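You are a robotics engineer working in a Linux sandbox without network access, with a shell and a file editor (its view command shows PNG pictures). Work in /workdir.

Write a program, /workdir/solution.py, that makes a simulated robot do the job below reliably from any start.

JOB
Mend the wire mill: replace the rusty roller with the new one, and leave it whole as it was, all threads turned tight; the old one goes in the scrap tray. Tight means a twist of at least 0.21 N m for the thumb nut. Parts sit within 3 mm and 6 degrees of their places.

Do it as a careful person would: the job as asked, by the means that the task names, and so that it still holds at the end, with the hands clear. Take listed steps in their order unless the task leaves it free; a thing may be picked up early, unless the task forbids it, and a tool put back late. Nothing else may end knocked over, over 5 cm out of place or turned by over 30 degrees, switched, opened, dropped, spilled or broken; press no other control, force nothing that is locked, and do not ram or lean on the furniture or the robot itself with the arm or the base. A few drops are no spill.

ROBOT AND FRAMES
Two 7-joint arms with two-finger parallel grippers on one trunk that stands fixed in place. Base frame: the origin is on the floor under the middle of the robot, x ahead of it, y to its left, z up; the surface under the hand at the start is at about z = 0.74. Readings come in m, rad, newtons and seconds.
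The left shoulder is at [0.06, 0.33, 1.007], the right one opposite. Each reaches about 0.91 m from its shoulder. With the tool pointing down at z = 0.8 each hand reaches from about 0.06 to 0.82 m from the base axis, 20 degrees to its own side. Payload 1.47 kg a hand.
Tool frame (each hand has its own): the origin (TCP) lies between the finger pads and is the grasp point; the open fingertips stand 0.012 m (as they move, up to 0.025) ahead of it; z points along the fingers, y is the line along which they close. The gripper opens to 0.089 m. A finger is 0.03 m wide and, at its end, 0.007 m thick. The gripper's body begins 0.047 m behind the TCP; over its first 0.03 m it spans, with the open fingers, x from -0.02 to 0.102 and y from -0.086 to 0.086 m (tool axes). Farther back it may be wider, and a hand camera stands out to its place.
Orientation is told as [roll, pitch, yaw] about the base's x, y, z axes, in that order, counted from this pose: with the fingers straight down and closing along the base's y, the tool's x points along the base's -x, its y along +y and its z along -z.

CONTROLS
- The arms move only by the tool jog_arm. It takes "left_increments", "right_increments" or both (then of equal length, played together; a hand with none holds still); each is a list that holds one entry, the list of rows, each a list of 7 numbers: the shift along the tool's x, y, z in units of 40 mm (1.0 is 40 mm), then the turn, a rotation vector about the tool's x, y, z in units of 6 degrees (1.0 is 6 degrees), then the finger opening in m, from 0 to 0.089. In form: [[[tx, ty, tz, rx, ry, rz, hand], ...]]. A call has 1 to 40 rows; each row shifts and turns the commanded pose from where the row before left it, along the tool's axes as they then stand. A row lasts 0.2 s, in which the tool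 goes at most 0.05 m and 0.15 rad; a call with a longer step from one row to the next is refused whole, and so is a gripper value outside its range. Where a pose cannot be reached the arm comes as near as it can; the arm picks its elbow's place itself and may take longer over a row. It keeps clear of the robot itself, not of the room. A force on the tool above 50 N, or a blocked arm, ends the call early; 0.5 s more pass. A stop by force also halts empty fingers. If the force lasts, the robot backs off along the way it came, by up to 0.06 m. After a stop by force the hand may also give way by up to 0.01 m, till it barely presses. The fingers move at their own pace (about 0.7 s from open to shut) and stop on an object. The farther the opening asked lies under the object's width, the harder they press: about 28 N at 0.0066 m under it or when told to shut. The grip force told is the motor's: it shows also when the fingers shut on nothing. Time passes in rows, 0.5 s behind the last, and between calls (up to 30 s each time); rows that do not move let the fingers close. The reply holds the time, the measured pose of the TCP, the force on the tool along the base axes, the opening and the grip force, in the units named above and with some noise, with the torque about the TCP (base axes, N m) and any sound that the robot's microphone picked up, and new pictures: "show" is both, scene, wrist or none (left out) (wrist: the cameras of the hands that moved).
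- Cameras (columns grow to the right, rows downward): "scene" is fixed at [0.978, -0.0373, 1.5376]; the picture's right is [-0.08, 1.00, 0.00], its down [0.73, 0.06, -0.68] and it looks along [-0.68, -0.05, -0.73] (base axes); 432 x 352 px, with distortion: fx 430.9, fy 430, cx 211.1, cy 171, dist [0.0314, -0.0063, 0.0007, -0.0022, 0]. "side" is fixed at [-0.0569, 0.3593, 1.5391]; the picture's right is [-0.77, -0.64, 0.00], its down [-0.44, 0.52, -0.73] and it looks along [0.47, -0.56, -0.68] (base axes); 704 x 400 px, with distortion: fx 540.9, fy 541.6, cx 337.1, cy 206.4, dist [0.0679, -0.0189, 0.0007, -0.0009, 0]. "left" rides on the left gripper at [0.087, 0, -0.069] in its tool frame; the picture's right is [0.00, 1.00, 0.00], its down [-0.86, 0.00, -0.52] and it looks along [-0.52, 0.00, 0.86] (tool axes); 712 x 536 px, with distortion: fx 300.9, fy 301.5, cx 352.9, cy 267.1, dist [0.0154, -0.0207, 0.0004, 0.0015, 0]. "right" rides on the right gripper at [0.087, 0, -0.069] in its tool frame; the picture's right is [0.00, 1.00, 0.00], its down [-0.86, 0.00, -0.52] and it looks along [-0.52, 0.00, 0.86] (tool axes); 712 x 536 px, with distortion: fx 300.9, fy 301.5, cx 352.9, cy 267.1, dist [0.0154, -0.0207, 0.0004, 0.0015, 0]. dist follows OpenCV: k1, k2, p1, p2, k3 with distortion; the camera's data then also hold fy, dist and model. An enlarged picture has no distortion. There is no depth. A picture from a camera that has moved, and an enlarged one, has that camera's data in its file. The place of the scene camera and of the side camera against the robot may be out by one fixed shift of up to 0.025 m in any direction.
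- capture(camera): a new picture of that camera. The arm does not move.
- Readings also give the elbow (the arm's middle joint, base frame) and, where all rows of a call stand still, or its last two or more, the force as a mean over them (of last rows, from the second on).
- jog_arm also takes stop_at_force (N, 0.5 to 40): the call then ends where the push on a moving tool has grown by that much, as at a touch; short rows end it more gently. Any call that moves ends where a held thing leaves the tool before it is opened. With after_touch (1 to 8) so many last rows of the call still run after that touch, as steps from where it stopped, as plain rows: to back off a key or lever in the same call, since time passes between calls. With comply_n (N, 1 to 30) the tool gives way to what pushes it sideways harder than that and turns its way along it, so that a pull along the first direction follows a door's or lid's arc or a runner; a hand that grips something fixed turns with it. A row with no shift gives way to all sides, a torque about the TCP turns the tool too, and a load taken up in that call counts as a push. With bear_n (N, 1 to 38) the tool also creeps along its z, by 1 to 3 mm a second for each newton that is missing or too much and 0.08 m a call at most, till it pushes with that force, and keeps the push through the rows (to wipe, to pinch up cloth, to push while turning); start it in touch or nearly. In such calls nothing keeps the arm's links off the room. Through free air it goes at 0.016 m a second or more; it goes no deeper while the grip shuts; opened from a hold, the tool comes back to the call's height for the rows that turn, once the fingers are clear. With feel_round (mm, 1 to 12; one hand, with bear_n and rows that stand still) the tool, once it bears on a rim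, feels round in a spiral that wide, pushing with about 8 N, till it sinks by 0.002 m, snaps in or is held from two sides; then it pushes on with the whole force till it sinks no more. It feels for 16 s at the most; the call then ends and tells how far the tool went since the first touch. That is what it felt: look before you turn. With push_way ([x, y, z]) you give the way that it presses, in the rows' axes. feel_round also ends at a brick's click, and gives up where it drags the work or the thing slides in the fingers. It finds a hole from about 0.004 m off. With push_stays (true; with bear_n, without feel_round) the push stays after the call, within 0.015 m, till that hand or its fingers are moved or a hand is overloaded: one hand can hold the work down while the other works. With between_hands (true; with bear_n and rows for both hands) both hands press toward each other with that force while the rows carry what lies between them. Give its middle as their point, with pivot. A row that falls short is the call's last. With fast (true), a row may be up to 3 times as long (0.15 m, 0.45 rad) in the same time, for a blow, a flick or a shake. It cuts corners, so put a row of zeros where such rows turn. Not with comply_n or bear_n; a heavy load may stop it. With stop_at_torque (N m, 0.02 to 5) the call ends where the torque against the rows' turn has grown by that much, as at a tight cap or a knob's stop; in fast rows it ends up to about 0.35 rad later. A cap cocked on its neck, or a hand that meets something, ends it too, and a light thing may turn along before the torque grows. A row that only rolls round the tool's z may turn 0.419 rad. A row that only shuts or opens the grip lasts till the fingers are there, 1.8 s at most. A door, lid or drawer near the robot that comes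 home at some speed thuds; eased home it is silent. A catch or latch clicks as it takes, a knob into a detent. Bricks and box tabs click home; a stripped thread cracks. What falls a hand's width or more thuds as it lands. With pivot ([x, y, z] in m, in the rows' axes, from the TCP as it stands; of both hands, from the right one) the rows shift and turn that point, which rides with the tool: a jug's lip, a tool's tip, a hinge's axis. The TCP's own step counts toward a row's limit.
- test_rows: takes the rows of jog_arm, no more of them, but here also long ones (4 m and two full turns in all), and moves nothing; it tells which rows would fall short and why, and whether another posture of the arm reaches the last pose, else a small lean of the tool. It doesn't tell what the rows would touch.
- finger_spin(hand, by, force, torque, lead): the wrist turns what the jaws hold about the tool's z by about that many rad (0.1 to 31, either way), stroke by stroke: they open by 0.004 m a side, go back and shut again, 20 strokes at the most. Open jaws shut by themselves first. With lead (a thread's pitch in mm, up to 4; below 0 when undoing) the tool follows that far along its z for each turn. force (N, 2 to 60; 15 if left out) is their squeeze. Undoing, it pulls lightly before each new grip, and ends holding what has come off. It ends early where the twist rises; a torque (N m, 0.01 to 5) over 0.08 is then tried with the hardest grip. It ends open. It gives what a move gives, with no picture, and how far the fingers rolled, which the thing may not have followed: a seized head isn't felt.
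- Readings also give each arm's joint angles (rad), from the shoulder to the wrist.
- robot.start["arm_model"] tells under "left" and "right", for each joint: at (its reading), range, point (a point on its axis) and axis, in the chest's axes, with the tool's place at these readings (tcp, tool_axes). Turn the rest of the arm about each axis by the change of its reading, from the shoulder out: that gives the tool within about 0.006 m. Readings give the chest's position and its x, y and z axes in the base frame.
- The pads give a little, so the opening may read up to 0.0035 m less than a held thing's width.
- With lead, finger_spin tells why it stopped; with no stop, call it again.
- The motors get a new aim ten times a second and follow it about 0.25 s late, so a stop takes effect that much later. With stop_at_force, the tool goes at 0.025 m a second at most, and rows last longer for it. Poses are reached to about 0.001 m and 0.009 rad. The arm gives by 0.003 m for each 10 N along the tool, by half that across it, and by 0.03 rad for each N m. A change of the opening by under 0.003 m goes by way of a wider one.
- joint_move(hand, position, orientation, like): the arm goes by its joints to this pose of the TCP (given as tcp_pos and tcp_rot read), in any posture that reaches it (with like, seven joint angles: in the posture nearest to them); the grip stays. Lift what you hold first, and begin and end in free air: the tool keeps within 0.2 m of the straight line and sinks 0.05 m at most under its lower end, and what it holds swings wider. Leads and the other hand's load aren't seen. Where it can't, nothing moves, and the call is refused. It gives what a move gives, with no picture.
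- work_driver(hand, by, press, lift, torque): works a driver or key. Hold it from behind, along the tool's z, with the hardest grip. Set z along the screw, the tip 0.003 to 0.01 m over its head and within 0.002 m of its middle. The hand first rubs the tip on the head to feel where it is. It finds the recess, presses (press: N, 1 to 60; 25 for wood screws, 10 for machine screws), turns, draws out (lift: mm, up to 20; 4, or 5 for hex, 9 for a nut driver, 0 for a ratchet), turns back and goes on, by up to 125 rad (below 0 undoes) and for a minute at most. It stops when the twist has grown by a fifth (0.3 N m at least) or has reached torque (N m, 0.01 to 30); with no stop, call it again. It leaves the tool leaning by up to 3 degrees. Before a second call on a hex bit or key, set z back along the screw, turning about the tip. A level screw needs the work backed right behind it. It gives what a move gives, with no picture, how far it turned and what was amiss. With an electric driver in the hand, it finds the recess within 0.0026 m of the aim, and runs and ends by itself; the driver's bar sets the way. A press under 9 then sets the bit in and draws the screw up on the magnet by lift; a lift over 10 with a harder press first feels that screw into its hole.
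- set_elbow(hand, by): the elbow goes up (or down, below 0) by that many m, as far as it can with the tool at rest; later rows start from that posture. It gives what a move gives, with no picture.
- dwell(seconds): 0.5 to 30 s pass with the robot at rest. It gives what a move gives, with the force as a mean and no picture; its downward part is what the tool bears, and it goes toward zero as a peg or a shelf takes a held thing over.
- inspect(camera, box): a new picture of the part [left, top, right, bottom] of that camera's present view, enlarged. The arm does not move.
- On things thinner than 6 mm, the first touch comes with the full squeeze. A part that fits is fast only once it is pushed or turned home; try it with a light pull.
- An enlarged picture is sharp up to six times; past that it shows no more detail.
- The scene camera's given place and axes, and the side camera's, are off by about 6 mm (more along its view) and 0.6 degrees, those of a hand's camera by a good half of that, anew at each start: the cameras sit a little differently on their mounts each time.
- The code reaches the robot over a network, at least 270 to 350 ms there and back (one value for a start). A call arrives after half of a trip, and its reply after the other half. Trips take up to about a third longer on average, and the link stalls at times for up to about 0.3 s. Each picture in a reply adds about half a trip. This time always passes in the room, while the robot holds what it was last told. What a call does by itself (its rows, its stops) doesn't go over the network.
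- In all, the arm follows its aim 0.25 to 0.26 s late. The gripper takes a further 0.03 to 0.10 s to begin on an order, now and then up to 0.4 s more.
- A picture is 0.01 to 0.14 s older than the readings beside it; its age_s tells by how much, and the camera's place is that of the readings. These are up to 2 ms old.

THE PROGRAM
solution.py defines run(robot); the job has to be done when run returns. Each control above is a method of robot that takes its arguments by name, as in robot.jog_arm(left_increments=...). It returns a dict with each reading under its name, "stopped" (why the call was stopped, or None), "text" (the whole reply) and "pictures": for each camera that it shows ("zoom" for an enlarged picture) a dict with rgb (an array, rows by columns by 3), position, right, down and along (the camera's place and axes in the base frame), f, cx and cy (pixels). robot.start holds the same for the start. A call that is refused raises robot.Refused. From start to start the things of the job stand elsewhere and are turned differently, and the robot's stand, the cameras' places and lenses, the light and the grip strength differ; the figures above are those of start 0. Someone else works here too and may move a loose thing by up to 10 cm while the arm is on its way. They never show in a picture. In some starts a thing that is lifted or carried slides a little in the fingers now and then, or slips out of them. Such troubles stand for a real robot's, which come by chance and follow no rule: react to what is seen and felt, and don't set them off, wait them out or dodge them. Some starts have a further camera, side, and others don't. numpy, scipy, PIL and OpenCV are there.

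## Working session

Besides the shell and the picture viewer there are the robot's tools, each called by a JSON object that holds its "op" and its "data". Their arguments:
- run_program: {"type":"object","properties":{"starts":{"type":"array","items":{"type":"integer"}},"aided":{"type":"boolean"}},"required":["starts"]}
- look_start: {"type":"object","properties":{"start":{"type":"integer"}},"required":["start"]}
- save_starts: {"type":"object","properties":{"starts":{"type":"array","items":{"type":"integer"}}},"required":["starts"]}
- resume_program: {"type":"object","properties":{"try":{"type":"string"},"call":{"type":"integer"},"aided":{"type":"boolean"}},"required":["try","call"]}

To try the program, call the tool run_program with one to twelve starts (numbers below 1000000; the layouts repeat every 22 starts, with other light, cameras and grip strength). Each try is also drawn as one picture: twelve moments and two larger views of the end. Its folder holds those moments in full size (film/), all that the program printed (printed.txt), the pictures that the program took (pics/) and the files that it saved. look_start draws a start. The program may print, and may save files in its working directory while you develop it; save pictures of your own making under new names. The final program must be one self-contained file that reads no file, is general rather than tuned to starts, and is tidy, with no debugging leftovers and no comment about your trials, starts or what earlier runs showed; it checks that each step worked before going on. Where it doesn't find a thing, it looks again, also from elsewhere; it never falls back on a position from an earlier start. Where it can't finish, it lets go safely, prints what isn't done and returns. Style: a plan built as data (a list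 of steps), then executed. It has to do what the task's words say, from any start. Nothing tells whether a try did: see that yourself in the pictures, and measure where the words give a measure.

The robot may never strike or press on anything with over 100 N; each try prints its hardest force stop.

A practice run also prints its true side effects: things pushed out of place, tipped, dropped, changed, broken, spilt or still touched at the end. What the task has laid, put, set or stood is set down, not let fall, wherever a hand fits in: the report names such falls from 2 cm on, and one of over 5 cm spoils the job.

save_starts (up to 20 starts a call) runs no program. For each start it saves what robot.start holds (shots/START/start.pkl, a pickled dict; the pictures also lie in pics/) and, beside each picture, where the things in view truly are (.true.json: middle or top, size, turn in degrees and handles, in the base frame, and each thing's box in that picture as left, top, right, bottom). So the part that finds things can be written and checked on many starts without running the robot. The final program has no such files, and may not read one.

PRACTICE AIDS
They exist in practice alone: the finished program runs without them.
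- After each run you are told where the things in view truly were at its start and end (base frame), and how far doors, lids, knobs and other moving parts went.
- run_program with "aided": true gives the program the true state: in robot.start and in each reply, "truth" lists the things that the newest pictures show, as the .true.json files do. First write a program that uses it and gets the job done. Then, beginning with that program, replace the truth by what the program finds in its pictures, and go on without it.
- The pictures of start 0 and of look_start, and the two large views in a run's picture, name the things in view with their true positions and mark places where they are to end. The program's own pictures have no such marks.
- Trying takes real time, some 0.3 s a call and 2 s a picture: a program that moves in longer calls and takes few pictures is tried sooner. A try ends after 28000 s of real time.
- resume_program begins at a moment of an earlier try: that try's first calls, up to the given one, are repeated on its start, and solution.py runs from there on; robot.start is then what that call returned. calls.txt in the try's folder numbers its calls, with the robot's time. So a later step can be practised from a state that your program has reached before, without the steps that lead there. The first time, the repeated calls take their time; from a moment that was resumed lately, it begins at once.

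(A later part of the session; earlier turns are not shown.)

```bash
cd /workdir && cat src/a_shapes.py && cat build.py
```

```text
"""Mend the wire mill: swap the rusty roller for the new one and screw the mill together again.

The hand cameras find the things by fitting their known shapes to the pictures. PLAN, at the
end of the file, lists the steps of the job; each is checked, and tried again if it failed.
"""
import copy
import math
from collections import namedtuple
from functools import cached_property, lru_cache, partial
from itertools import chain, compress, islice, product

import cv2
import numpy as np
from numpy.linalg import inv, norm
from scipy.ndimage import map_coordinates, maximum_filter1d
from scipy.spatial import ConvexHull
from scipy.spatial.transform import Rotation

MM = 0.001
DEG = np.pi / 180
TURN = 2 * np.pi
TABLE_HEIGHT = 0.74


class Trouble(Exception):
    """A step did not work out."""


class Missing(Trouble):
    """A thing was not to be seen from any side."""


# ------------------------------------------------------------------ poses (4 x 4 matrices)

def pose(place=(0, 0, 0), yaw=0.0):
    return twist([*place, 0, 0, yaw])


def tilt(roll=0.0, pitch=0.0):
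    return twist([0, 0, 0, roll, pitch, 0])


def twist(step):
    """The pose with this shift and this rotation vector."""
    result = np.eye(4)
    result[:3, :3] = Rotation.from_rotvec(step[3:]).as_matrix()
    result[:3, 3] = step[:3]
    return result


def untwist(frame):
    return np.r_[frame[:3, 3], Rotation.from_matrix(frame[:3, :3]).as_rotvec()]


def apply(frame, points):
    return np.asarray(points) @ frame[:3, :3].T + frame[:3, 3]


def raised(frame, height):
    return pose((0, 0, height)) @ frame


def spun(frame, angle):
    """A pose turned about the vertical through its own origin."""
    return pose(frame[:3, 3], angle) @ pose(-frame[:3, 3]) @ frame


def righted(frame, up):
    """A pose turned the shortest way, till this direction of its own points straight up."""
    axis = np.cross(up, frame[2, :3])
    angle = np.arctan2(norm(axis), frame[2, :3] @ up)
    return frame @ twist([0, 0, 0, *axis / np.sinc(angle / np.pi)])


def heading(frame):
    if abs(frame[2, 0]) > 0.9:
        return np.arctan2(-frame[0, 1], frame[1, 1])
    return np.arctan2(frame[1, 0], frame[0, 0])


def facing(frame, point):
    """A pose rolled about its x till its z is nearest to a point."""
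    _, y, z = apply(inv(frame), point)
    return frame @ tilt(np.arctan2(-y, z))


def lean(frame):
    """The angle between the frame's z and the vertical."""
    return np.arccos(np.clip(frame[2, 2], -1, 1))


def apart(a, b):
    """The level distance between two poses."""
    return norm(a[:2, 3] - b[:2, 3])


def distance(a, b):
    """How far two poses differ, with a degree counting as about a millimetre."""
    change = untwist(inv(a) @ b)
    return max(norm(change[:3]), 0.06 * norm(change[3:]))


def wrap(angle):
    return (angle + np.pi) % TURN - np.pi


def grid(*axes):
    return np.array(list(product(*[np.atleast_1d(axis) for axis in axes])), float)


def ring(radius, z, count=12):
    angle = np.arange(count) * TURN / count
    return np.c_[radius * np.cos(angle), radius * np.sin(angle), np.full(count, z)]


# ------------------------------------------------------------------ shapes (sizes in mm)

class Solid:
    """A box, or a cylinder along one of the axes.

    A hollow one only shows its rims. The weight is what its edges count for in a picture.
    """

    def __init__(self, x, y, z, axis=None, bevel=1.0, hollow=False, weight=1.0):
        low, high = np.sort([x, y, z], axis=1).T * MM
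        self.centre, self.half = (low + high) / 2, (high - low) / 2
        self.axis, self.bevel, self.hollow, self.weight = axis, bevel * MM, hollow, weight

    def shifted(self, offset):
        spans = (self.centre + offset + np.outer([-1, 1], self.half)).T / MM
        return Solid(*spans, self.axis, self.bevel / MM, self.hollow)

    @cached_property
    def skin(self):
        """Points all over the surface."""
        spacing = max(7 * MM, self.half.max() / 12)
        unit = grid(*[np.linspace(-1, 1, int(2 * h / spacing) + 2) for h in self.half])
        unit = unit[np.abs(unit).max(axis=1) == 1]
        if self.axis is not None:
            across = np.arange(3) != self.axis
            unit[:, across] /= np.maximum(norm(unit[:, across], axis=1), 1)[:, None]
        return self.centre + unit * self.half

    def distance(self, points):
        """How far points are outside the solid; below zero inside."""
        over = np.abs(points - self.centre) - self.half
        if self.axis is not None:
            across = np.arange(3) != self.axis
            radial = norm((points - self.centre)[:, across], axis=1) - self.half[across][0]
            over = np.c_[over[:, self.axis], radial]
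        return norm(np.maximum(over, 0), axis=1) + np.minimum(over.max(axis=1), 0)

    def hides(self, points, eye):
        """Whether the line of sight from each point to the eye passes through the solid."""
        half = (self.half - (0.6 if self.axis is None else 0.3) * MM)[:, None]
        start, way = (points - self.centre).T.copy(), (eye - points + 1e-9).T.copy()
        a, b = (-half - start) / way, (half - start) / way
        enter, leave = np.minimum(a, b).max(axis=0), np.maximum(a, b).min(axis=0)
        if self.axis is not None:
            across = np.arange(3) != self.axis
            start, way = start[across], way[across]
            square, mixed = (way * way).sum(axis=0), (start * way).sum(axis=0)
            root = mixed ** 2 - square * ((start * start).sum(axis=0) - half[across][0] ** 2)
            root = np.sqrt(np.maximum(root, 0))
            enter = np.maximum(enter, (-mixed - root) / square)
            leave = np.minimum(leave, (-mixed + root) / square)
        return (leave > np.maximum(enter, 0)) & (enter < 1)

    def edges(self, eye):
        """Points on the edges that face the eye, with the directions of these edges."""
        found = [np.zeros((0, 2, 3))]
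        for a in range(3) if self.axis is None else [self.axis]:
            order = [a, (a + 1) % 3, (a + 2) % 3]
            half, sight = self.half[order].tolist(), (eye - self.centre)[order].tolist()
            count = min(int(half[0] / (2 * MM)) + 2, 24)
            rows = [(half[0] * (1.7 * k / (count - 1) - 0.85), y, z, 1, 0, 0)
                    for y, z in self.corners(half[1:], sight[1:]) for k in range(count)]
            if self.axis is not None:
                count, radius = int(half[1] / MM) + 14, half[1]
                angles = [k * TURN / count for k in range(count)]
                circle = [(math.cos(angle), math.sin(angle)) for angle in angles]
                rows += [(end, y * radius, z * radius, 0, -z, y)
                         for end in (-half[0], half[0]) for y, z in circle
                         if sight[0] / end > 1 or y * sight[1] + z * sight[2] > radius]
            found.append(np.reshape(rows, (-1, 2, 3))[:, :, np.argsort(order)])
        return np.concatenate(found) + [self.centre, (0, 0, 0)]

    def corners(self, half, sight):
        """Where the edges along one axis cross the section across it, as seen from a point."""
        if self.axis is not None:
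            radius, far = half[0], math.hypot(*sight)
            if far <= radius or self.hollow:
                return []
            middle, wide = math.atan2(sight[1], sight[0]), math.acos(radius / far)
            return [(radius * math.cos(angle), radius * math.sin(angle))
                    for angle in (middle - wide, middle + wide)]
        found = []
        for out_y, out_z in product((-1, 1), repeat=2):
            y, z = out_y * (half[0] - self.bevel), out_z * (half[1] - self.bevel)
            view_y, view_z = sight[0] - y, sight[1] - z
            faces = (out_y * view_y > 0) + (out_z * view_z > 0)
            if faces == 1:
                side = view_y * out_z - view_z * out_y
                out_y, out_z = -view_z * side, view_y * side
            if faces:
                scale = self.bevel / math.hypot(out_y, out_z)
                found.append((y + scale * out_y, z + scale * out_z))
        return found


def hidden(solids, points, eye):
    """Which of the points are hidden from the eye by any of the solids."""
    result = np.zeros(len(points), bool)
    if len(points):
        low, high = points.min(axis=0), points.max(axis=0)
        centres = np.array([solid.centre for solid in solids]) - (low + high) / 2
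        reaches = np.array([solid.half for solid in solids]) + (high - low) / 2
        bounds = np.array([centres - reaches, centres + reaches]) / (eye - (low + high) / 2 + 1e-9)
        near = bounds.max(axis=0).min(axis=1) > np.maximum(bounds.min(axis=0).max(axis=1), 0)
        for solid in compress(solids, near):
            if not solid.hollow:
                result |= solid.hides(points, eye)
    return result


def box(half_x, half_y, z, bevel=1.0):
    return Solid((-half_x, half_x), (-half_y, half_y), z, bevel=bevel)


def post(x, y, z, radius, hollow=False):
    return Solid((x - radius, x + radius), (y - radius, y + radius), z, axis=2, hollow=hollow)


def shaft(x, z, radius, weight=1.0):
    return Solid(x, (-radius, radius), (z - radius, z + radius), axis=0, weight=weight)


def mirrored(make):
    return [solid for side in (-1, 1) for solid in make(side)]


def hull(points):
    return points[ConvexHull(points).vertices]


class Shape:
    """Solids, and what tells them in a picture.

    Patches are (colour, weight, points); a weight below zero asks for any other colour. Lines are
    (direction, weight, points), and help where glare bleaches the colours. Order is that of the
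    shape's symmetry about z.
    """

    def __init__(self, solids, patches, lines=(), order=1):
        self.solids, self.patches, self.lines, self.order = solids, patches, lines, order
        self.symmetries = [pose(yaw=k * TURN / order) for k in range(order)]
        self.skin = np.concatenate([solid.skin for solid in solids])
        self.hull = hull(self.skin)
        self.rest = -self.hull[:, 2].min()
        self.stills = np.array([[0.0, 0.0, 1.0]])

    def bottom(self, frame):
        return apply(frame, self.hull)[:, 2].min()

    def resting(self, frame, level=TABLE_HEIGHT):
        """A pose let down till the shape touches a level surface."""
        return raised(frame, level - self.bottom(frame))

    def lying(self, frame):
        """The nearest pose in which the shape lies still on the table."""
        return self.resting(righted(frame, max(self.stills, key=lambda up: up @ frame[2, :3])))


class PartShape(Shape):
    """The shape of a loose part.

    Spans are the ways across it, from finger to finger, and each passes through its core line.
    Shifts move a grip off the middle. Lies are the (roll, pitch) in which it may be let go: from
    those up to 60 degrees it settles the right way up, in the others it stays. Rolls are the ways
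    up in which it is looked for after a fall. A part that flips looks the same upside down.
    """

    def __init__(self, solids, patches, lines, spans, core, shifts, lies, rolls,
                 order=1, flips=False):
        super().__init__(solids, patches, lines, order)
        self.symmetries += [tilt(np.pi)] * flips
        self.spans, self.core, self.shifts = (np.array(v) * MM for v in (spans, core, shifts))
        lies = [tilt(roll * DEG, pitch * DEG) for roll, pitch in lies]
        self.ups = np.array([(lie @ turn)[2, :3] for lie in lies for turn in self.symmetries])
        self.leans = np.repeat([lean(lie) for lie in lies], len(self.symmetries))
        self.stills = self.ups[(self.leans == 0) | (self.leans > 61 * DEG)]
        self.rolls = rolls

    def plain(self, frame):
        """Of the poses that look alike, the one that leans least; a nut's has its x level."""
        if self is NUT and lean(frame) > DEG:
            return frame @ pose(yaw=np.arctan2(-frame[2, 0], frame[2, 1]))
        alike = [frame @ turn for turn in self.symmetries]
        return min(alike, key=lambda same: round(lean(same), 3))


STUD_X, STUD_TOP, THREAD_PITCH = 79, 146, 1.25 * MM

# The mill's origin is on the table between its studs, and its x points to the crank.
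MILL = Shape(
    [box(99.3, 50, (0, 14), 2), box(37, 20.5, (0, 46), 2), shaft((104, 151), 28, 8.6)]
    + mirrored(lambda s: [
        Solid((s * 36.7, s * 53), (-28, 28), (0, 60)),
        Solid((s * 36.7, s * 53), (-28, -12.2), (0, 114), bevel=1.5),
        Solid((s * 36.7, s * 53), (12.2, 28), (0, 114), bevel=1.5),
        post(s * STUD_X, 0, (0, 124), 8.9), post(s * STUD_X, 0, (124, STUD_TOP - 0.5), 3.4),
        post(s * 82, -36, (0, 15), 7), post(s * 82, 36, (0, 15), 7)]),
    [("blue", 1, grid((-93, -65, -30, 0, 30, 65, 93), (-43, 43), 14)),
     ("blue", 1, grid((-54, -36, -18, 0, 18, 36, 54), (-10, 10), 136)),
     ("blue", -1, np.r_[grid((-90, -45, 0, 45, 90), (-64, 64), 0),
                        grid((-113, 113), (-40, 40), 0)]),
     ("blue", -1, grid((-87, -71, 71, 87), (-7, 7), 153)),
     ("dark", 0.6, grid((118, 130, 142), (-3, 3), 34)),
     ("dark", -0.6, grid((-118, -130, -142), (-3, 3), 34))])

TRAY = Shape(
    [box(84, 46, (0, 4))] + mirrored(lambda s: [
        Solid((-80, 80), (s * 44.5, s * 47.5), (0, 24), bevel=0.5),
        Solid((s * 82, s * 85), (-42, 42), (0, 24), bevel=0.5)]),
    [("red", 1, grid(np.linspace(-75, 75, 6), (-38, 0, 38), 20)),
     ("red", -1, np.r_[grid((-60, 0, 60), (-60, 60), 20), grid((-97, 97), (-25, 25), 20)])],
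    order=2)

# The leaflet's face leans back; as an obstacle it counts as a flight of steps.
LEAFLET_LEAN = 27 * DEG


def on_leaflet(across, up):
    x, slant = grid(across, up).T
    return np.c_[x, slant * np.sin(LEAFLET_LEAN) - 94.5, slant * np.cos(LEAFLET_LEAN)]


LEAFLET_STEPS = (0, 5, 11, 18, 27, 38, 50, 65, 80, 100, 120, 145, 170, 195, 220, 245, 275)
LEAFLET = Shape(
    [Solid((-220, 220), (low * np.tan(LEAFLET_LEAN) - 95, 100), (low, high))
     for low, high in zip(LEAFLET_STEPS, LEAFLET_STEPS[1:])],
    [("blue", 1, np.r_[on_leaflet((-172, -150), (180, 195)), on_leaflet((-55, -25), (45, 80)),
                       on_leaflet((68, 110, 155), (48, 87))]),
     ("grey", 1, np.r_[on_leaflet(np.linspace(-198, 198, 7), (12, 135, 288)),
                       on_leaflet((-200, 45, 200), (40, 70, 100))]),
     ("blue", -1, np.r_[on_leaflet((-200, -108, 45, 185), (50, 90)),
                        on_leaflet((-160, -30, 110), (15, 135))]),
     ("grey", -0.5, grid(np.linspace(-190, 190, 7), -108, 0))])
LEAFLET_FOOT = Shape(
    LEAFLET.solids[:1],
    [("grey", 1, on_leaflet(np.linspace(-195, 195, 27), (2, 5, 9))),
     ("grey", -1, grid(np.linspace(-195, 195, 27), (-96.5, -99.5, -103.5), 0))])

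BRIDGE = PartShape(
    [box(94.7, 16, (-6, 6), 0.5)] + mirrored(lambda s: [
        Solid((s * 38, s * 52), (-9, 9), (-10, -6)), post(s * STUD_X, 0, (5, 6), 5, hollow=True)]),
    [("blue", 1, grid((-89, -60, -30, 0, 30, 60, 89), (-11, -4, 4, 11), 6)),
     ("blue", -1, np.r_[grid((-80, -40, 0, 40, 80), (-28, 28), 0), grid((-106, 106), (-8, 8), 0)])],
    [(0, 1, grid(np.linspace(-85, 85, 7), (-16, 16), 3)), (90, 0.5, grid((-95, 95), (-8, 8), 3))],
    spans=[(0, 32, 0), (0, -32, 0), (0, 0, 12), (0, 0, -12)],
    core=grid(range(-60, 61, 3), 0, (-3, 3)),
    shifts=(0, -12, 12, -24, 24), order=2, rolls=(0, 90, 180, -90),
    lies=[(0, 0), (15, 0), (30, 0), (45, 0), (58, 0), (0, 90), (90, 0), (180, 0)])

# The nut's origin is the middle of its head.
NUT = PartShape(
    [post(0, 0, (-5.8, 5.8), 15.5), post(0, 0, (-11, -5.8), 8.9),
     post(0, 0, (5, 5.8), 4.3, hollow=True), post(0, 0, (-11, -10.2), 4.3, hollow=True)],
    [("brass", 1, ring(10.5, 5.8)), ("brass", -1, ring(26, 5.8))],
    [(90 + 30 * k, 0.25, point[None]) for k, point in enumerate(ring(15.5, 5.8))],
    spans=ring(31, 0), core=grid(0, 0, (-4, 0, 4)),
    shifts=(0, -4, 4, -8, 8), order=12, rolls=(0, 90, 180),
    lies=[(0, 0), (15, 0), (30, 0), (45, 0), (90, 0), (180, 0)])


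def roller(barrel):
    """A roller has its origin in the middle of its barrel, and its x points to its gear."""
    return PartShape(
        [shaft((-35.4, 35.4), 0, 14.9), shaft((-55.4, -53), 0, 5.9), shaft((55.7, 64), 0, 15, 3)]
        + mirrored(lambda s: [
            Solid((s * 36.8, s * 53), (-11, 11), (-15.3, 15.3), bevel=1.5, weight=3)]),
        [(barrel, 1, grid((-26, -13, 0, 13, 26), (-7, 0, 7), 15)),
         ("brass", 0.6, grid((-48, -42, 42, 48), (-6, 0, 6), 15)),
         ("brass", -0.6, np.r_[grid((-45, 45), (-33, 33), 8), grid((-74, 76), (-6, 6), 8)]),
         ("dark", 0.4, grid((59, 62), (-8, 0, 8), 15)),
         ("dark", -0.4, grid((-59, -62), (-8, 0, 8), 15))],
        [(90, 2, grid((-53, -37, 37, 53), (-6, 0, 6), 15)),
         (0, 1, grid((-48, -42, 42, 48), (-11, 11), 15)),
         (0, 1, grid((-26, -13, 0, 13, 26), (-15.5, 15.5), 0)),
         (90, 0.5, grid(64, (-9, 0, 9), 8)),
         (90, -1, grid((-20, -10, 0, 10, 20), (-6, 6), 15))],
        spans=np.roll(ring(30, 0, 24), 1, axis=1), core=grid(range(-33, 34, 3), 0, 0),
        shifts=(0, -10, 10, -18, 18), flips=True, rolls=(0, 75, -75),
        lies=[(roll, 0) for roll in (0, -10, 10, -20, 20, -27, 27, -34, 34, -73, 73, 90)])


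FINGER_TIP = 24.6 * MM                  # ahead of the tool, when the fingers grip a part
PALM = [box(38, 50, (-230, -47)), Solid((-65, 0), (-35, 35), (-150, -90))]
CAMERA = Solid((20, 115), (-18, 18), (-130, -58))


@lru_cache(maxsize=None)
def gripper(opening):
    """The hand's solids in its tool frame, with the fingers this many mm apart."""
    gap = opening / 2
    tip = 55 * np.sqrt(1 - ((opening - 18) / 110) ** 2) - 30
    return PALM + mirrored(lambda s: [
        Solid((-16, 16), (s * gap, s * (gap + 8)), (tip - 15, tip)),
        Solid((-16, 16), (s * gap, s * (gap + 14)), (tip - 35, tip - 15)),
        Solid((-16, 16), (s * gap, s * (gap + 28)), (tip - 50, tip - 35)),
        Solid((-16, 16), (s * gap, s * (gap + 42)), (-100, tip - 50))])


@lru_cache(maxsize=None)
def hand_skin(opening):
    """Points on the hand, its camera and its wrist, and on the fingertips as they close."""
    gap = round(opening / MM) / 2
    solids = gripper(2 * gap) + [CAMERA, post(0, 0, (-300, -205), 115)] + mirrored(lambda s: [
        Solid((-16, 16), (s * (gap - 6), s * gap), (15, FINGER_TIP / MM))])
    return np.concatenate([solid.skin for solid in solids])


@lru_cache(maxsize=None)
def hand_hull(opening):
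    return hull(hand_skin(opening))


class Thing:
    """Something on the table: its shape, where it is, and for a part its seat in the mill."""

    def __init__(self, name, shape, seat=None):
        self.name, self.shape = name, shape
        self.seat = None if seat is None else pose(np.array(seat) * MM)
        self.pose = None
        self.mounted = False
        self.fell_at = None             # where it left the fingers, till it is laid down again
        self.height = 0.0               # of a nut on its stud, over its seat

    def lose(self, last_place):
        self.pose, self.mounted, self.fell_at = None, False, last_place[:2, 3]


class Terrain:
    """How high the things stand, as a map of the space in front of the robot."""

    CELL, CORNER, CELLS = 2 * MM, np.array([0.0, -0.9]), (600, 900)

    def __init__(self, things):
        self.maps = {0: np.full(self.CELLS[::-1], TABLE_HEIGHT, np.float32)}
        skins = [apply(thing.pose, solid.skin) for thing in things for solid in thing.shape.solids]
        for skin in sorted(skins, key=lambda skin: skin[:, 2].max()):
            cv2.fillConvexPoly(self.maps[0], cv2.convexHull(self.cells(skin)), skin[:, 2].max())

    def cells(self, points):
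        cells = np.rint((points[:, :2] - self.CORNER) / self.CELL).astype(np.int32)
        return np.clip(cells, 0, np.array(self.CELLS, np.int32) - 1)

    def heights(self, points, margin=0.0):
        """The height of the highest thing within a margin round each point."""
        reach = round(margin / self.CELL)
        if reach not in self.maps:
            disc = cv2.getStructuringElement(cv2.MORPH_ELLIPSE, (2 * reach + 1,) * 2)
            self.maps[reach] = cv2.dilate(self.maps[0], disc)
        x, y = self.cells(points).T
        return self.maps[reach][y, x]

    def headroom(self, frame, skin, margin, floor=TABLE_HEIGHT):
        """How far a body can sink from a pose, keeping a margin on all sides."""
        points = apply(frame, skin)
        return (points[:, 2] - np.maximum(self.heights(points, margin), floor)).min()
import sys,glob
s=''.join(open(f).read() for f in sorted(glob.glob('/workdir/src/[a-z]_*.py')))
if 'final' in sys.argv: s=''.join(l for l in s.splitlines(True) if not l.rstrip().endswith('#DEV'))
else: s+=open('/workdir/dev/hooks.py').read()+''.join(open(f).read() for f in sys.argv[1:])
open('/workdir/solution.py','w').write(s); compile(s,'solution.py','exec'); print(len(s.splitlines()),'lines')
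```

```bash
cd /workdir && ls; ls -d runs/027* 2>/dev/null || find . -maxdepth 2 -name '027*' | head -20; cat dev/replay.py dev/lg.sh dev/hooks.py exp/drop2.py
```

```text
build.py
dev
e1.py
exp
lib0.py
mont.py
pics
runs
shots
solution.py
src
src_v1
src_v2
src_v3
start0
v
runs/027_start38
runs/027_start39
runs/027_start40
runs/027_start41
runs/027_start42
runs/027_start43
runs/027_start44
runs/027_start45
runs/027_start46
runs/027_start47
runs/027_start48
runs/027_start49
"""rebuilds the bench's state at a saved view of a run"""
import os,sys; sys.path.insert(0,'/workdir/dev'); os.environ['MODS']='abcde'
exec(open('/workdir/dev/common.py').read())
QUIET=[True]
def note(*a):
    if not QUIET[0] and (QUIET[0] is not None or 'sight' not in a[0]): print(*a)
def note_view(*a): pass
def note_map(*a): pass
exec('def describe'+open('/workdir/dev/hooks.py').read().split('def describe')[1].split('def _truth')[0])
class R:
    def __init__(s): s.start=start(0)
_c={}
def load(run):
    if run not in _c:
        V=pickle.load(open(f'/workdir/runs/{run}/views.pkl','rb')); pics=sorted(glob.glob(f'/workdir/runs/{run}/pics/*.json'),key=lambda p:int(os.path.basename(p).split('_')[0]))
        pics=[p for p in pics if not os.path.basename(p).startswith('000') and 'true' not in p]; assert len(pics)==len(V),(len(pics),len(V))
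        for v,p in zip(V,pics): v['path']=p.replace('.json','.png')
        _c[run]=V
    return _c[run]
def state(run,k):
    v=load(run)[k]; job=Job(R()); view=file_view(v['path'],round(v['width']*1e3),v['mount']); view.hand=(v['tool'],view.hand[1])
    for n,(P,m,f) in v['things'].items(): t=job.things[n]; t.pose,t.mounted,t.fell_at=P,m,f
    arm=[a for a in job.arms if a.side==v['side']][0]; arm.tool=v['tool']; arm.load=v['load'] and job.things[v['load']]; arm.hold=v['hold']; job.busy=job.fitter=arm
    return job,view,v
TN={'bridge':'mill bridge','crank-side nut':'thumb nut','other nut':'thumb nut'}
def truths(v,name): return [t for t in v['truth'] or [] if t['name']==TN.get(name,name)]
#!/bin/bash
# lg.sh run from to [exclude]
grep -v "  sight\|settle\|${4:- jog \|travel\|view}" runs/$1/log.txt | sed 's/np.float64//g;s/np.True_/True/;s/np.False_/False/;s/  */ /g;s/ q \[.*\]//;s/ roller//g;s/\([ (-]\)0\./\1./g' | awk -v a=$2 -v b=$3 '$1>=a && $1<=b' | cut -c1-${W:-190}


# ---- DEV
import pickle as _pk, time as _tm
np.set_printoptions(suppress=True, linewidth=200, precision=3)
_LOG = open("log.txt", "w"); _VIEWS = []; _T = [0.0, 0]; _LAST = {}; _JOB = []
DROP = {"p": 0.0, "only": None, "max": 0, "n": 0}
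def note(*a):
    print("%6.1f #%d" % tuple(_T), *a, file=_LOG, flush=True)
def note_job(job): _JOB[:] = [job]
def describe(P):
    if P is None: return "-"
    return "(%.4f %.4f %.4f y%.0f p%.0f r%.0f)" % (*P[:3, 3], heading(P) / DEG, -np.arcsin(np.clip(P[2, 0], -1, 1)) / DEG, np.arctan2(P[2, 1], P[2, 2]) / DEG)
def _truth(reply):
    _LAST["now"] = reply.get("truth")
    for t in reply.get("truth") or []:
        if "centre" in t:
            v = (tuple(t["centre"]), t.get("yaw"), t.get("tilt"))
            if v not in _LAST.setdefault(t["name"], [])[-2:]:
                _LAST[t["name"]].append(v); note("      truth", t["name"], *v)
def note_reply(arm, reply, rows, stop):
    s = arm.side; _T[0] = reply["t"]
    extra = " | ".join(l for l in reply["text"].split("\n") if not l.startswith(("t:", "left_", "right_", "chest")) and "joints allow" not in l)
    note("    jog", s[0], len(rows), stop or "", reply[s + "_tcp_pos"], np.degrees(reply[s + "_tcp_rot"]).round(1), "F", reply[s + "_contact_force"], "Tz", reply[s + "_ft_torque"][2], "w", arm.width, reply[s + "_grasp_force"], "q", np.round(reply[s + "_joint angles"], 2), extra[:200])
def note_view(bench, arm, view):
    _VIEWS.append(dict(call=_T[1], side=arm.side, tool=arm.tool, width=arm.width, mount=arm.mount.copy(), load=arm.load and arm.load.name, hold=arm.hold, truth=_LAST.get("now"),
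                       reported=view.reported, things={n: (t.pose, t.mounted, t.fell_at) for n, t in bench.things.items()}))
    _pk.dump(_VIEWS, open("views.pkl", "wb")); note("view", arm.side, len(_VIEWS) - 1)
def note_map(rough):
    cv2.imwrite("rough_map.png", (rough * 255).astype(np.uint8))
CAP = [1900, 600]
class _Cap(Exception): pass
class _Spy:
    def __init__(s, r):
        s._r = r; s.start = r.start; s.Refused = r.Refused
        s.rng = np.random.default_rng([int(abs(x) * 1e4) for x in r.start["left_tcp_pos"]] + [int(r.start["pictures"]["left"]["f"] * 100), DROP.get("seed", 0)])
    def drop(s, k):
        key = [n for n in k if n.endswith("increments")][0]; rows = k[key][0]
        arm = [a for a in _JOB[0].arms if key.startswith(a.side)][0]
        if not arm.load or DROP["n"] >= DROP["max"] or len(rows) < 4 or len(k) > 1 or (DROP["only"] and not any(o in arm.load.name for o in DROP["only"])): return None
        if arm.load.fell_at is not None or sum(norm(r[:3]) for r in rows) < 1: return None
        hit = np.flatnonzero(s.rng.random(len(rows)) < DROP["p"])
        if not len(hit): return None
        i = min(hit[0], 33); DROP["n"] += 1
        rows = rows[:i] + [r[:6] + [0.045] for r in rows[i:i + 2]] + [[0] * 6 + [0.045]] + [[0] * 6 + [SHUT]] * 3
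        o = s._r.jog_arm(**{key: [rows]}); note("DROPPED", arm.load.name, o[arm.side + "_tcp_pos"]); return o
    def __getattr__(s, n):
        f = getattr(s._r, n)
        def call(**k):
            if _T[0] > CAP[0] or _tm.process_time() > CAP[1]: raise _Cap()
            o = (n == "jog_arm" and DROP["p"] and s.drop(k)) or f(**k); _T[1] += 1
            if n == "capture": _truth(o)
            return o
        return call
_run = run
def run(robot):
    t0 = _tm.process_time(); _truth(robot.start)
    try: _run(_Spy(robot))
    except _Cap: print("CAPPED")
    print("sim time", _T[0], "calls", _T[1], "cpu", round(_tm.process_time() - t0))
DROP.update(p=0.025,max=3,seed=2); CAP[:]=[2600,900]
```

```bash
cd /workdir && for s in 38 46 49; do echo "== $s"; cat runs/027_start$s/printed.txt | cut -c1-150; grep -n "DROPPED" runs/027_start$s/log.txt; done
```

```text
== 38
Could not unscrew the crank-side nut: the crank-side nut slipped out of the right hand.
Could not take out the grooved roller: the grooved roller slipped out of the right hand.
Could not take out the grooved roller: the fingers missed the grooved roller.
Could not screw on the crank-side nut: the crank-side nut slipped out of the right hand.
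Could not screw on the crank-side nut: no hand can get at the crank-side nut.
Could not screw on the crank-side nut: no hand can get at the crank-side nut.
Could not screw on the crank-side nut: no hand can get at the crank-side nut.
Could not screw on the crank-side nut: no hand can get at the crank-side nut.
Could not screw on the crank-side nut: no hand can get at the crank-side nut.
Could not screw on the crank-side nut: no hand can get at the crank-side nut.
Could not screw on the crank-side nut: no hand can get at the crank-side nut.
Not done: screw on the crank-side nut; screw on the other nut; tighten the other nut; tighten the crank-side nut.
sim time 946.4 calls 336 cpu 230
157: 136.9 #49 DROPPED crank-side nut [0.6155, -0.1627, 0.9251]
951: 344.9 #130 DROPPED grooved roller [0.4354, -0.0134, 0.8151]
2420: 771.0 #310 DROPPED crank-side nut [0.6212, -0.1005, 0.9329]
== 46
Could not unscrew the crank-side nut: the crank-side nut slipped out of the right hand.
Could not take out the grooved roller: the grooved roller slipped out of the right hand.
Could not take out the grooved roller: the grooved roller is not to be caught.
CAPPED
sim time 2069.2 calls 393 cpu 912
136: 132.1 #49 DROPPED crank-side nut [0.4088, -0.375, 0.8086]
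937: 356.3 #144 DROPPED grooved roller [0.5322, -0.3894, 0.9345]
== 49
Could not put in the new roller: the fingers missed the new roller.
Could not put in the new roller: the new roller slipped out of the left hand.
Could not put back the bridge: the bridge slipped out of the left hand.
Could not put back the bridge: the crank-side nut is not to be seen.
Could not put back the bridge: the crank-side nut is not to be seen.
Not done: put back the bridge; screw on the crank-side nut; screw on the other nut; tighten the other nut; tighten the crank-side nut.
sim time 1389.2 calls 396 cpu 397
486: 445.9 #203 DROPPED new roller [0.3947, 0.1187, 0.809]
911: 583.3 #271 DROPPED bridge [0.6281, 0.1086, 0.922]
```

```bash
cd /workdir && W=150 dev/lg.sh 027_start38 770 950 "jog \|travel\|fallen" | head -70; echo ======; W=150 dev/lg.sh 027_start49 583 1000 "jog \|travel\|fallen" | head -60
```

```text
 771.0 #310 DROPPED crank-side nut [0.6212, -.1005, .9329]
 776.7 #311 TROUBLE screw on the crank-side nut the crank-side nut slipped out of the right hand
 776.7 #311 ===== screw on the crank-side nut
 780.1 #313 search crank-side nut .00 -
 787.7 #315 truth thumb nut (.674, -.353, .748) -76.0 0
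 787.7 #315 view right 40
 787.7 #315 search crank-side nut .65 (.5933 .0351 .8714 y109 p-1 r-11)
 804.6 #317 view right 41
 804.6 #317 search crank-side nut .38 (.7234 -.3882 .7459 y35 p-0 r-180)
 804.6 #317 way crank-side nut ('right', 'cost 8.87', False, (.041), '(.5776 .0346 .8866 y171 p45 r-8)')
 832.3 #319 view right 42
 832.3 #319 search crank-side nut .00 -
 832.3 #319 search crank-side nut .00 -
 850.7 #323 view left 43
 850.7 #323 search crank-side nut .60 (.7565 .3436 .7552 y-66 p-0 r90)
 868.2 #326 view left 44
 868.2 #326 search crank-side nut .48 (.2579 -.2146 .7510 y20 p-0 r-0)
 890.4 #329 view right 45
 890.4 #329 search crank-side nut .52 (.5227 .3374 .7554 y-40 p-9 r151)
 910.1 #332 view right 46
 910.1 #332 search crank-side nut .00 -
 925.3 #335 view left 47
 925.3 #335 search crank-side nut .64 (.9432 .3804 .7552 y42 p0 r90)
 925.3 #335 way crank-side nut None
 925.3 #335 TROUBLE screw on the crank-side nut no hand can get at the crank-side nut
 925.3 #335 ===== screw on the crank-side nut
 925.3 #335 way crank-side nut None
 925.3 #335 TROUBLE screw on the crank-side nut no hand can get at the crank-side nut
 925.3 #335 ===== screw on the crank-side nut
 925.3 #335 way crank-side nut None
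 925.3 #335 TROUBLE screw on the crank-side nut no hand can get at the crank-side nut
 925.3 #335 ===== screw on the crank-side nut
 925.3 #335 way crank-side nut None
 925.3 #335 TROUBLE screw on the crank-side nut no hand can get at the crank-side nut
 925.3 #335 ===== screw on the crank-side nut
 925.3 #335 way crank-side nut None
 925.3 #335 TROUBLE screw on the crank-side nut no hand can get at the crank-side nut
 925.3 #335 ===== screw on the crank-side nut
 925.3 #335 way crank-side nut None
 925.3 #335 TROUBLE screw on the crank-side nut no hand can get at the crank-side nut
 925.3 #335 ===== screw on the crank-side nut
 925.3 #335 way crank-side nut None
 925.3 #335 TROUBLE screw on the crank-side nut no hand can get at the crank-side nut
 925.3 #335 ===== put down what is in the hand
 925.3 #335 ===== withdraw the hand
======
 583.3 #271 DROPPED bridge [0.6281, .1086, .922]
 587.8 #272 TROUBLE put back the bridge the bridge slipped out of the left hand
 587.8 #272 ===== put back the bridge
 590.9 #274 search bridge .00 -
 594.4 #276 truth mill bridge (.759, .232, .756) -59.0 63
 594.4 #276 truth thumb nut (.806, .185, .758) 160.0 120
 594.4 #276 truth wire mill leaflet (.902, .224, .873) -52.0 0
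 594.4 #276 view left 32
 594.4 #276 search crank-side nut .00 -
 594.4 #276 search bridge .96 (.7562 .2305 .7598 y120 p2 r-69)
 594.4 #276 way bridge None
 594.4 #276 way crank-side nut ('left', 'cost 6.08', False, (.048), '(.7411 .1488 .7696 y-180 p-0 r0)')
 622.9 #279 truth thumb nut (.558, .277, .748) 102.0 0
 622.9 #279 view left 33
 622.9 #279 search crank-side nut .00 -
 622.9 #279 search crank-side nut .00 -
 630.6 #281 view left 34
 630.6 #281 search crank-side nut .00 -
 638.4 #283 view left 35
 638.4 #283 search crank-side nut .00 -
 652.7 #286 view right 36
 652.7 #286 search crank-side nut .00 -
 662.3 #289 view right 37
 662.3 #289 search crank-side nut .00 -
 678.2 #293 view left 38
 678.2 #293 search crank-side nut .48 (.5911 .1428 .8689 y-161 p3 r-10)
 689.9 #295 view left 39
 689.9 #295 search crank-side nut .37 (.5927 .0040 .7553 y122 p-0 r90)
 721.5 #299 view right 40
 721.5 #299 search crank-side nut .53 (.4900 -.1450 .7552 y-45 p1 r74)
 738.6 #302 view right 41
 738.6 #302 search crank-side nut .35 (.8431 -.1873 .7553 y43 p-0 r90)
 761.6 #305 view left 42
 761.6 #305 search crank-side nut .36 (.4090 .4456 .7555 y150 p-0 r91)
 773.2 #307 view left 43
 773.2 #307 search crank-side nut .24 (.6594 -.2287 .7553 y106 p-0 r90)
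 791.2 #310 view right 44
 791.2 #310 search crank-side nut .48 (.4905 .4735 .7551 y165 p0 r90)
 814.6 #313 view right 45
 814.6 #313 search crank-side nut .57 (.5310 -.1900 .7563 y23 p2 r-42)
 833.8 #316 view left 46
 833.8 #316 search crank-side nut .31 (.4356 .4755 .7552 y-25 p-0 r90)
 849.5 #319 view left 47
 849.5 #319 search crank-side nut .46 (.6009 .1352 .8715 y-32 p-5 r24)
 868.4 #322 view right 48
 868.4 #322 search crank-side nut .50 (.6516 .1764 .7552 y62 p-0 r90)
 894.3 #325 view right 49
 894.3 #325 search crank-side nut .59 (.5307 -.1892 .7567 y22 p3 r-43)
 914.6 #328 view left 50
 914.6 #328 search crank-side nut .37 (.6601 .0598 .8702 y106 p2 r10)
 929.4 #331 view left 51
 929.4 #331 search crank-side nut .54 (.6079 .1307 .8709 y-32 p-2 r42)
 952.0 #334 view right 52
 952.0 #334 search crank-side nut .50 (.5945 .1205 .8709 y-86 p3 r-9)
 967.0 #336 view right 53
 967.0 #336 search crank-side nut .45 (.8615 -.1787 .7548 y64 p1 r-38)
 967.0 #336 TROUBLE put back the bridge the crank-side nut is not to be seen
 967.0 #336 ===== put back the bridge
 967.0 #336 search crank-side nut .00 -
 992.2 #339 view left 54
```

```bash
cd /workdir && W=150 dev/lg.sh 027_start46 356 900 "jog \|travel\|fallen" | head -60; cat dev/pb.sh; sed -n 1,200p dev/p*.py | head -150
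```

```text
 356.3 #144 spot grooved (.2350 -.0050 .0153 y-30 p0 r-0) (.5153 -.5551 .7717 y-120 p-0 r-0)
 356.3 #144 DROPPED grooved [0.5322, -.3894, .9345]
 360.0 #145 TROUBLE take out the grooved the grooved slipped out of the right hand
 360.0 #145 ===== take out the grooved
 363.1 #147 search grooved .00 -
 370.0 #149 truth grooved (.67, -.349, .755) -104.0 74
 370.0 #149 truth wire mill leaflet (.775, -.442, .873) -103.0 0
 370.0 #149 view right 15
 370.0 #149 search scrap tray .51 (.3481 -.5088 .7401 y1 p0 r-0)
 370.0 #149 search new .58 (.4997 -.1510 .7553 y40 p0 r0)
 370.0 #149 search grooved .64 (.6438 -.3732 .8217 y69 p18 r-28)
 393.1 #151 view right 16
 393.1 #151 search new .00 -
 393.1 #151 search other nut .00 -
 393.1 #151 search grooved .68 (.6439 -.3424 .8266 y57 p32 r63)
 393.1 #151 way grooved ('right', 'cost 19.12', False, (.036), '(.6296 -.3580 .8604 y-114 p15 r10)')
 413.0 #154 view right 17
 413.0 #154 search grooved .20 (.4373 -.3799 .8307 y-178 p4 r-0)
 413.0 #154 search grooved .00 -
 427.1 #156 view right 18
 427.1 #156 search grooved .00 -
 436.6 #158 view right 19
 436.6 #158 search new .00 -
 436.6 #158 search grooved .35 (.4784 -.4141 .8149 y-15 p3 r8)
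 456.6 #161 view left 20
 456.6 #161 search grooved .64 (.6259 -.3244 .8093 y47 p30 r44)
 456.6 #161 way grooved ('right', 'cost 11.77', False, (.04), '(.6150 -.3355 .8384 y48 p0 r-1)')
 481.5 #165 view right 21
 481.5 #165 search grooved .00 -
 481.5 #165 search grooved .00 -
 491.9 #168 view right 22
 491.9 #168 search grooved .39 (.3256 .0104 .7854 y-46 p-31 r152)
 514.6 #170 view right 23
 514.6 #170 search new .00 -
 514.6 #170 search grooved .51 (.6317 -.3952 .8755 y68 p27 r72)
 533.6 #173 view left 24
 533.6 #173 search grooved .61 (.6165 -.3207 .8226 y44 p32 r46)
 550.1 #175 view left 25
 550.1 #175 search grooved .60 (.6475 -.2951 .8193 y-97 p13 r22)
 577.6 #179 view right 26
 577.6 #179 search grooved .41 (.3230 .0165 .7801 y151 p22 r-32)
 597.9 #181 view right 27
 597.9 #181 search grooved .00 -
 616.1 #185 view left 28
 616.1 #185 search grooved .64 (.6363 -.3112 .8155 y-83 p26 r130)
 616.1 #185 way grooved ('right', 'cost 19.60', False, (.04), '(.6280 -.2946 .8385 y-94 p-0 r22)')
 644.8 #188 view right 29
 644.8 #188 search grooved .50 (.6466 -.3211 .8035 y-103 p0 r124)
 644.8 #188 search grooved .00 -
 659.9 #190 view right 30
 659.9 #190 search grooved .28 (.3071 .0350 .7552 y165 p0 r-0)
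 680.1 #192 view right 31
 680.1 #192 search new .00 -
 680.1 #192 search grooved .00 -
 700.2 #196 view left 32
 700.2 #196 search grooved .61 (.6227 -.3242 .8148 y-140 p-37 r29)
 717.1 #198 view left 33
 717.1 #198 search grooved .69 (.6437 -.2824 .8328 y-96 p15 r23)
 717.1 #198 way grooved ('right', 'cost 9.28', False, (.04), '(.6352 -.2806 .8540 y78 p-0 r-22)')
 753.6 #202 view right 34
#!/bin/bash
# usage: pb.sh from to
export OMP_NUM_THREADS=1; cd /workdir
FK=/tmp/fk python3 dev/phys.py "range($1,$2,2)" > /tmp/pa.log 2>&1 &
FK=/tmp/fk2 python3 dev/phys.py "range($1+1,$2,2)" > /tmp/pb.log 2>&1; wait
sort -n /tmp/pa.log /tmp/pb.log > /tmp/p.log
awk '{print $2}' /tmp/p.log | sort | uniq -c | tr '\n' ' '; echo
"""my own physics bench: drops parts on their way and lets the handling code get them back (perception is truth plus noise)"""
import sys; ARGS=sys.argv[1:]
exec(open('/workdir/dev/fake.py').read().split("if __name__")[0])
import mujoco, traceback
SNAP='/tmp/snaps.pkl'
def collect():
    global F,Job
    out=[]
    for n in eval(ARGS[1]):
        F=Fake(n); J=Job; Job=lambda r:F.job; jog=F.jog_arm; step=[0]
        def spy(**k):
            h='left' if 'left_increments' in k else 'right'; rows=k[h+'_increments'][0]; a=[a for a in F.job.arms if a.side==h][0]
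            if h in F.held and a.load and len(k)==1:
                T=F.tool[h]
                for r in rows:
                    N=T@twist(np.array(r[:6])*np.repeat([.04,6*DEG],3))
                    if norm(N[:3,3]-T[:3,3])>.004: out.append(dict(n=n,step=step[0],side=h,T=T,N=N,held=F.held[h],true=dict(F.true),mounted=[p.name for p in F.job.mounted()],fitter=F.job.fitter.side,known={k:t.pose for k,t in F.job.things.items()}))
                    T=N
            return jog(**k)
        F.jog_arm=spy; F.job.survey()
        for i,(what,f,a) in enumerate(PLAN[1:],1): step[0]=i; f(F.job,*a)
        Job=J; print(n,len(out),'sim %.0f'%F.t,'picks',F.picks,'gap',F.gap,'cpu %.0f'%time.process_time(),flush=True)
    pickle.dump(out,open(SNAP+ARGS[2],'wb'))
def quat(T): return np.roll(Rotation.from_matrix(T[:3,:3]).as_quat(),1)
def S(v): return ' '.join('%.6f'%x for x in v)
def geoms(solids,T=np.eye(4),extra=''):
    o=''
    for s in solids:
        if s.hollow: continue
        if s.axis is None: o+=f'<geom type="box" size="{S(s.half)}" pos="{S(apply(T,s.centre))}" quat="{S(quat(T))}" {extra}/>'
        else: o+=f'<geom type="cylinder" size="{s.half[1]} {s.half[s.axis]}" pos="{S(apply(T,s.centre))}" quat="{S(quat(T@tilt(pitch=np.pi/2*(s.axis==0))))}" {extra}/>'
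    return o
class Capped(Exception): pass
class Phys(Fake):
    def __init__(s,snap,seed):
        Fake.__init__(s,snap['n']); s.rng=rng=np.random.default_rng(seed); job=s.job; s.true=dict(snap['true']); M=s.M; h=snap['side']; name,H=snap['held']; s.name=name
        job.fitter=[a for a in job.arms if a.side==snap['fitter']][0]; job.roughness=lambda p:np.zeros(len(p))
        for k,t in job.things.items(): t.pose=snap['known'][k]; t.mounted=k in snap['mounted']
        job.leaflet.pose=s.true['leaflet']@pose((*rng.normal(0,LEAFERR,2),0),rng.normal(0,LEAFERR*2))
        for a in job.arms: s.tool[a.side]=snap['T'] if a.side==h else a.rest(); s.wind[a.side]=a.polar(s.tool[a.side])[3]; s.w[a.side]=.03 if a.side==h else .041; a.opening=SHUT if a.side==h else .041
        for a in job.arms: a.read(s.reply())
        arm=job.busy=[a for a in job.arms if a.side==h][0]; arm.load,arm.hold=job.things[name],H
        s.true[name]=snap['T']@H; s.free=[p.name for p in job.parts if not p.mounted]
        L=s.true['leaflet']; sheet=L@pose((0,-.0945,0))@tilt(np.pi/2-LEAFLET_LEAN)
        w=geoms([box(350,290,(-30,0))],M@pose((0,.02,0)),'name="table"')+geoms([box(600,100,(-30,0))],M@pose((0,.36,-.0001)))+geoms([Solid((-215,215),(0,305),(-2,0))],sheet,'name="leaflet"')+geoms(TRAY.solids,s.true['scrap tray'])
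        stud=[x for x in MILL.solids if x.half[0]<.004]
        w+=geoms([x for x in MILL.solids if x not in stud],M)+geoms(stud,M,'contype="2" conaffinity="2"')
        for p in job.parts:
            if p.mounted: w+=geoms(p.shape.solids,s.true[p.name]); continue
            P=s.true[p.name]; bits='' if 'roller' not in p.name else 'contype="3" conaffinity="3"'
            w+=f'<body name="{p.name}" pos="{S(P[:3,3])}" quat="{S(quat(P))}"><freejoint/>{geoms(p.shape.solids,extra=bits+" density=%s"%(chr(34)+"8000"+chr(34)))}</body>'
        T=snap['T']; fing=''
        for sg in (-1,1):
            so=[Solid((-15,15),(0,sg*7),(9.6,24.6)),Solid((-15,15),(0,sg*12),(-10,9.6)),Solid((-15,15),(sg*2,sg*26),(-25,-10)),Solid((-15,15),(sg*10,sg*40),(-60,-25))]
            fing+=f'<body name="f{sg}" gravcomp="1"><joint name="j{sg}" type="slide" axis="0 {sg} 0" range="0 .0445" armature="1" damping="120"/>'+geoms(so,extra='contype="4" conaffinity="3" friction="1.1 .006 .0001" condim="4" mass=".02"')+'</body>'
        body=geoms([box(34,48,(-230,-47)),Solid((20,110),(-18,18),(-130,-58)),post(0,0,(-300,-205),100)],extra='contype="4" conaffinity="3" mass=".3"')
        xml=f'''<mujoco><option timestep=".002" integrator="implicitfast" cone="elliptic" impratio="10"/><default><geom friction=".45 .002 .00005" condim="6" solref=".005 1" solimp=".98 .995 .001"/></default>
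        <worldbody>{w}<body name="aim" mocap="true" pos="{S(T[:3,3])}" quat="{S(quat(T))}"/><body name="hand" gravcomp="1" pos="{S(T[:3,3])}" quat="{S(quat(T))}"><freejoint/><inertial pos="0 0 0" mass="3" diaginertia=".03 .03 .03"/>{body}{fing}</body></worldbody>
        <equality><weld body1="aim" body2="hand" solref="-700 -45" solimp=".5 .5 .001" torquescale="1.5"/><joint joint1="j-1" joint2="j1" solref=".004 1" solimp=".99 .99 .001"/></equality>
        <actuator><position joint="j1" kp="17000" forcerange="-56 56"/></actuator></mujoco>'''
        s.m=mujoco.MjModel.from_xml_string(xml); s.d=d=mujoco.MjData(s.m); s.hand=h; s.aim=T; s.knock=0; s.hard=0; s.drops=0
        s.mine={s.m.body(b).id for b in ('hand','f-1','f1')}; s.hb=s.m.body('hand').id
        for j in ('j-1','j1'): d.joint(j).qpos=.0165
        d.ctrl[0]=.0165+rng.uniform(0,.003); v=(snap['N'][:3,3]-T[:3,3])/.2; a=s.m.body(name).dofadr[0]; d.qvel[a:a+3]=v; d.qvel[a+3:a+6]=rng.normal(0,1,3); a=s.m.body('hand').dofadr[0]; d.qvel[a:a+3]=v
        s.go(snap['N'],.2); s.go(raised(snap['N'],.003),1); d.ctrl[0]=.01; s.go(s.aim,3)
        if PLACE:
            L=job.things[name].shape.resting(M@pose((rng.uniform(-.2,-.15),rng.uniform(-.12,0),0),rng.uniform(0,7))@eval(PLACE[1]),.7402); a=s.m.jnt_qposadr[s.m.body(name).jntadr[0]]; d.qpos[a:a+7]=np.r_[L[:3,3],quat(L)]; d.qvel[:]=0; s.go(s.aim,1)
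        s.sync(); s.landed=s.true[name]; s.t=0; s.knock=s.hard=0
        for a in job.arms: a.read(s.reply())
    def body(s,n):
        b=s.d.body(n); T=np.eye(4); T[:3,:3]=b.xmat.reshape(3,3); T[:3,3]=b.xpos; return T
    def sync(s):
        for n in s.free: s.true[n]=s.body(n)
        h=s.hand; a=[a for a in s.job.arms if a.side==h][0]; s.tool[h]=s.body('hand'); s.w[h]=float(2*s.d.joint('j1').qpos[0]); s.wind[h]+=wrap(a.polar(s.tool[h])[3]-s.wind[h])
    def force(s): return -s.d.efc_force[:3].copy()
    def go(s,T,dur,stop=None):
        q0,q1=quat(s.aim),quat(T); q1=q1*np.sign(q0@q1+1e-12); p0=s.aim[:3,3].copy(); n=max(int(dur/.01),1)
        for i in range(1,n+1):
            s.d.mocap_pos[0]=p0+(T[:3,3]-p0)*i/n; q=q0+(q1-q0)*i/n; s.d.mocap_quat[0]=q/norm(q)
            if s.want is not None: s.d.ctrl[0]+=np.clip(s.want-s.d.ctrl[0],-.0005,.0005)
            mujoco.mj_step(s.m,s.d,5); s.t+=.01
            if stop and i%2==0:
                why=stop(s.force())
                if why: s.aim=s.body('aim'); return why
        s.aim=T
    def switch(s,h):
        if h==s.hand: return
        s.hand=h; T=s.aim=s.tool[h]; a=s.m.jnt_qposadr[s.m.body('hand').jntadr[0]]; s.d.qpos[a:a+7]=np.r_[T[:3,3],quat(T)]; s.d.mocap_pos[0]=T[:3,3]; s.d.mocap_quat[0]=quat(T)
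        for j in ('j-1','j1'): s.d.joint(j).qpos=s.w[h]/2
        s.want=s.d.ctrl[0]=s.w[h]/2; mujoco.mj_forward(s.m,s.d)
    def capture(s,camera):
        s.pics+=1; return Fake.capture(s,camera)
    pics=0; want=None
    def jog_arm(s,left_increments=None,right_increments=None,stop_at_force=None,stop_at_torque=None,bear_n=None,push_way=None):
        h='left' if left_increments else 'right'; rows=(left_increments or right_increments)[0]; a=[a for a in s.job.arms if a.side==h][0]; s.switch(h)
        if s.t>900: raise Capped()
        f0=s.force(); why=None; avg=[f0]
        def stop(f):
            avg[0]=.6*avg[0]+.4*f; f=avg[0]; s.hard=max(s.hard,norm(f)) if not bear_n else s.hard
            if norm(f)>50: return 'force'
            if stop_at_force and norm(f-f0)>stop_at_force and way@(f-f0)*SIGN>.5*stop_at_force: return 'asked'
        for r in rows:
            d=np.array(r[:6])*np.repeat([.04,6*DEG],3); assert norm(d[:3])<=.05 and norm(d[3:])<=(.419 if not d[[0,1,3,4]].any() else .15),d
            T=s.aim@twist(d); way=T[:3,3]-s.aim[:3,3]; way/=norm(way)+1e-9
            if a.headway(T)<-.002: note('OUT OF REACH'); break
            dur=max(.2,norm(d[:3])/.025 if stop_at_force else 0)
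            s.want=r[6]/2
            if abs(s.d.ctrl[0]-r[6]/2)>1e-4 and not d.any(): dur=.7
            if bear_n:
                for _ in range(3): s.go(raised(s.aim,-np.clip((bear_n+SIGN*s.force()[2])*6e-5,-.001,.001)),.04)
                T=s.aim@twist(d)
            why=s.go(T,dur,stop); s.sync()
            if why: break
        if why=='force':
            c6=np.zeros(6); L=[]
            for k,c in enumerate(s.d.contact):
                mujoco.mj_contactForce(s.m,s.d,k,c6)
                if c6[0]>12: L.append((*[s.m.body(s.m.geom_bodyid[g]).name+':'+(s.m.geom(g).name or str(g)) for g in c.geom],round(c6[0]),(apply(inv(s.M),c.pos)*1e3).round().tolist()))
            note('FORCE',s.force().round(),'rows',len(rows),'stop',stop_at_force,bear_n,'row',(d/np.repeat([MM,DEG],3)).round(1),L[:4],sys._getframe(2).f_code.co_name,sys._getframe(3).f_code.co_name,sys._getframe(4).f_code.co_name)
            s.aim=s.body('hand')
        s.go(s.aim,.4); s.sync(); s.t+=.45
        return s.reply(why)
PLACE=os.environ.get('PLACE','').split(':') if 'PLACE' in os.environ else None
SIGN=1; LEAFERR=.002
def noisy(thing,k=1):
    T=F.true[thing.name]; return T if thing.shape in (MILL,TRAY) else T@twist(F.rng.normal(0,1,6)*np.repeat([.0005,.6*DEG],3)*k)
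def p_sight(self,thing,view,guess,leeway):
    T=noisy(thing,.4)
    T=min((T@x for x in (thing.shape.symmetries if thing.shape is not NUT else [pose(yaw=a*DEG) for a in range(0,360,3)])),key=lambda T:distance(guess,T)); e=np.abs(untwist(inv(guess)@T))
    return Sighting(.9,T) if (e<1.2*leeway+spread(2,2,2,3,3,3)).all() else Sighting(.1,guess)
def p_polish(self,thing,view,guess):
    T=noisy(thing,1+(thing.fell_at is not None))
    if norm(T[:3,3]-guess[:3,3])>.014 or T[2,3]<.7: return UNSEEN
    if thing.fell_at is None and min(lean(T@x) for x in thing.shape.symmetries)>8*DEG: return UNSEEN
    still=thing.shape.lying(T)
    return Sighting(.9,still if distance(still,T)<.004 else T)
def p_search(self,thing,views,centre,radius):
    T=F.true[thing.name]
    return p_polish(self,thing,None,T) if views and norm(T[:2,3]-centre)<radius*1.2 else UNSEEN
class Done(Exception): pass
def test(i,snaps,verbose=False):
    global F,note
    rng=np.random.default_rng(i); snap=snaps[rng.integers(len(snaps))]; log=[]
    def note(*a):
        log.append(a[0] if a else '')
        if verbose and not str(a[0]).startswith(('    jog','settle','view','travel')): print('%6.1f'%F.t,*a,'  T',describe(inv(F.M)@F.true[F.name]).replace('0.','.'))
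    F=Phys(snap,i); job=F.job; part=job.things[F.name]; t0=time.process_time(); land=inv(F.M)@F.landed
    where='(%4.0f %4.0f %3.0f) lean %3.0f'%(*land[:3,3]*1e3,min(lean(land@x) for x in part.shape.symmetries)/DEG)
    def finish():
        if part.mounted: return
```

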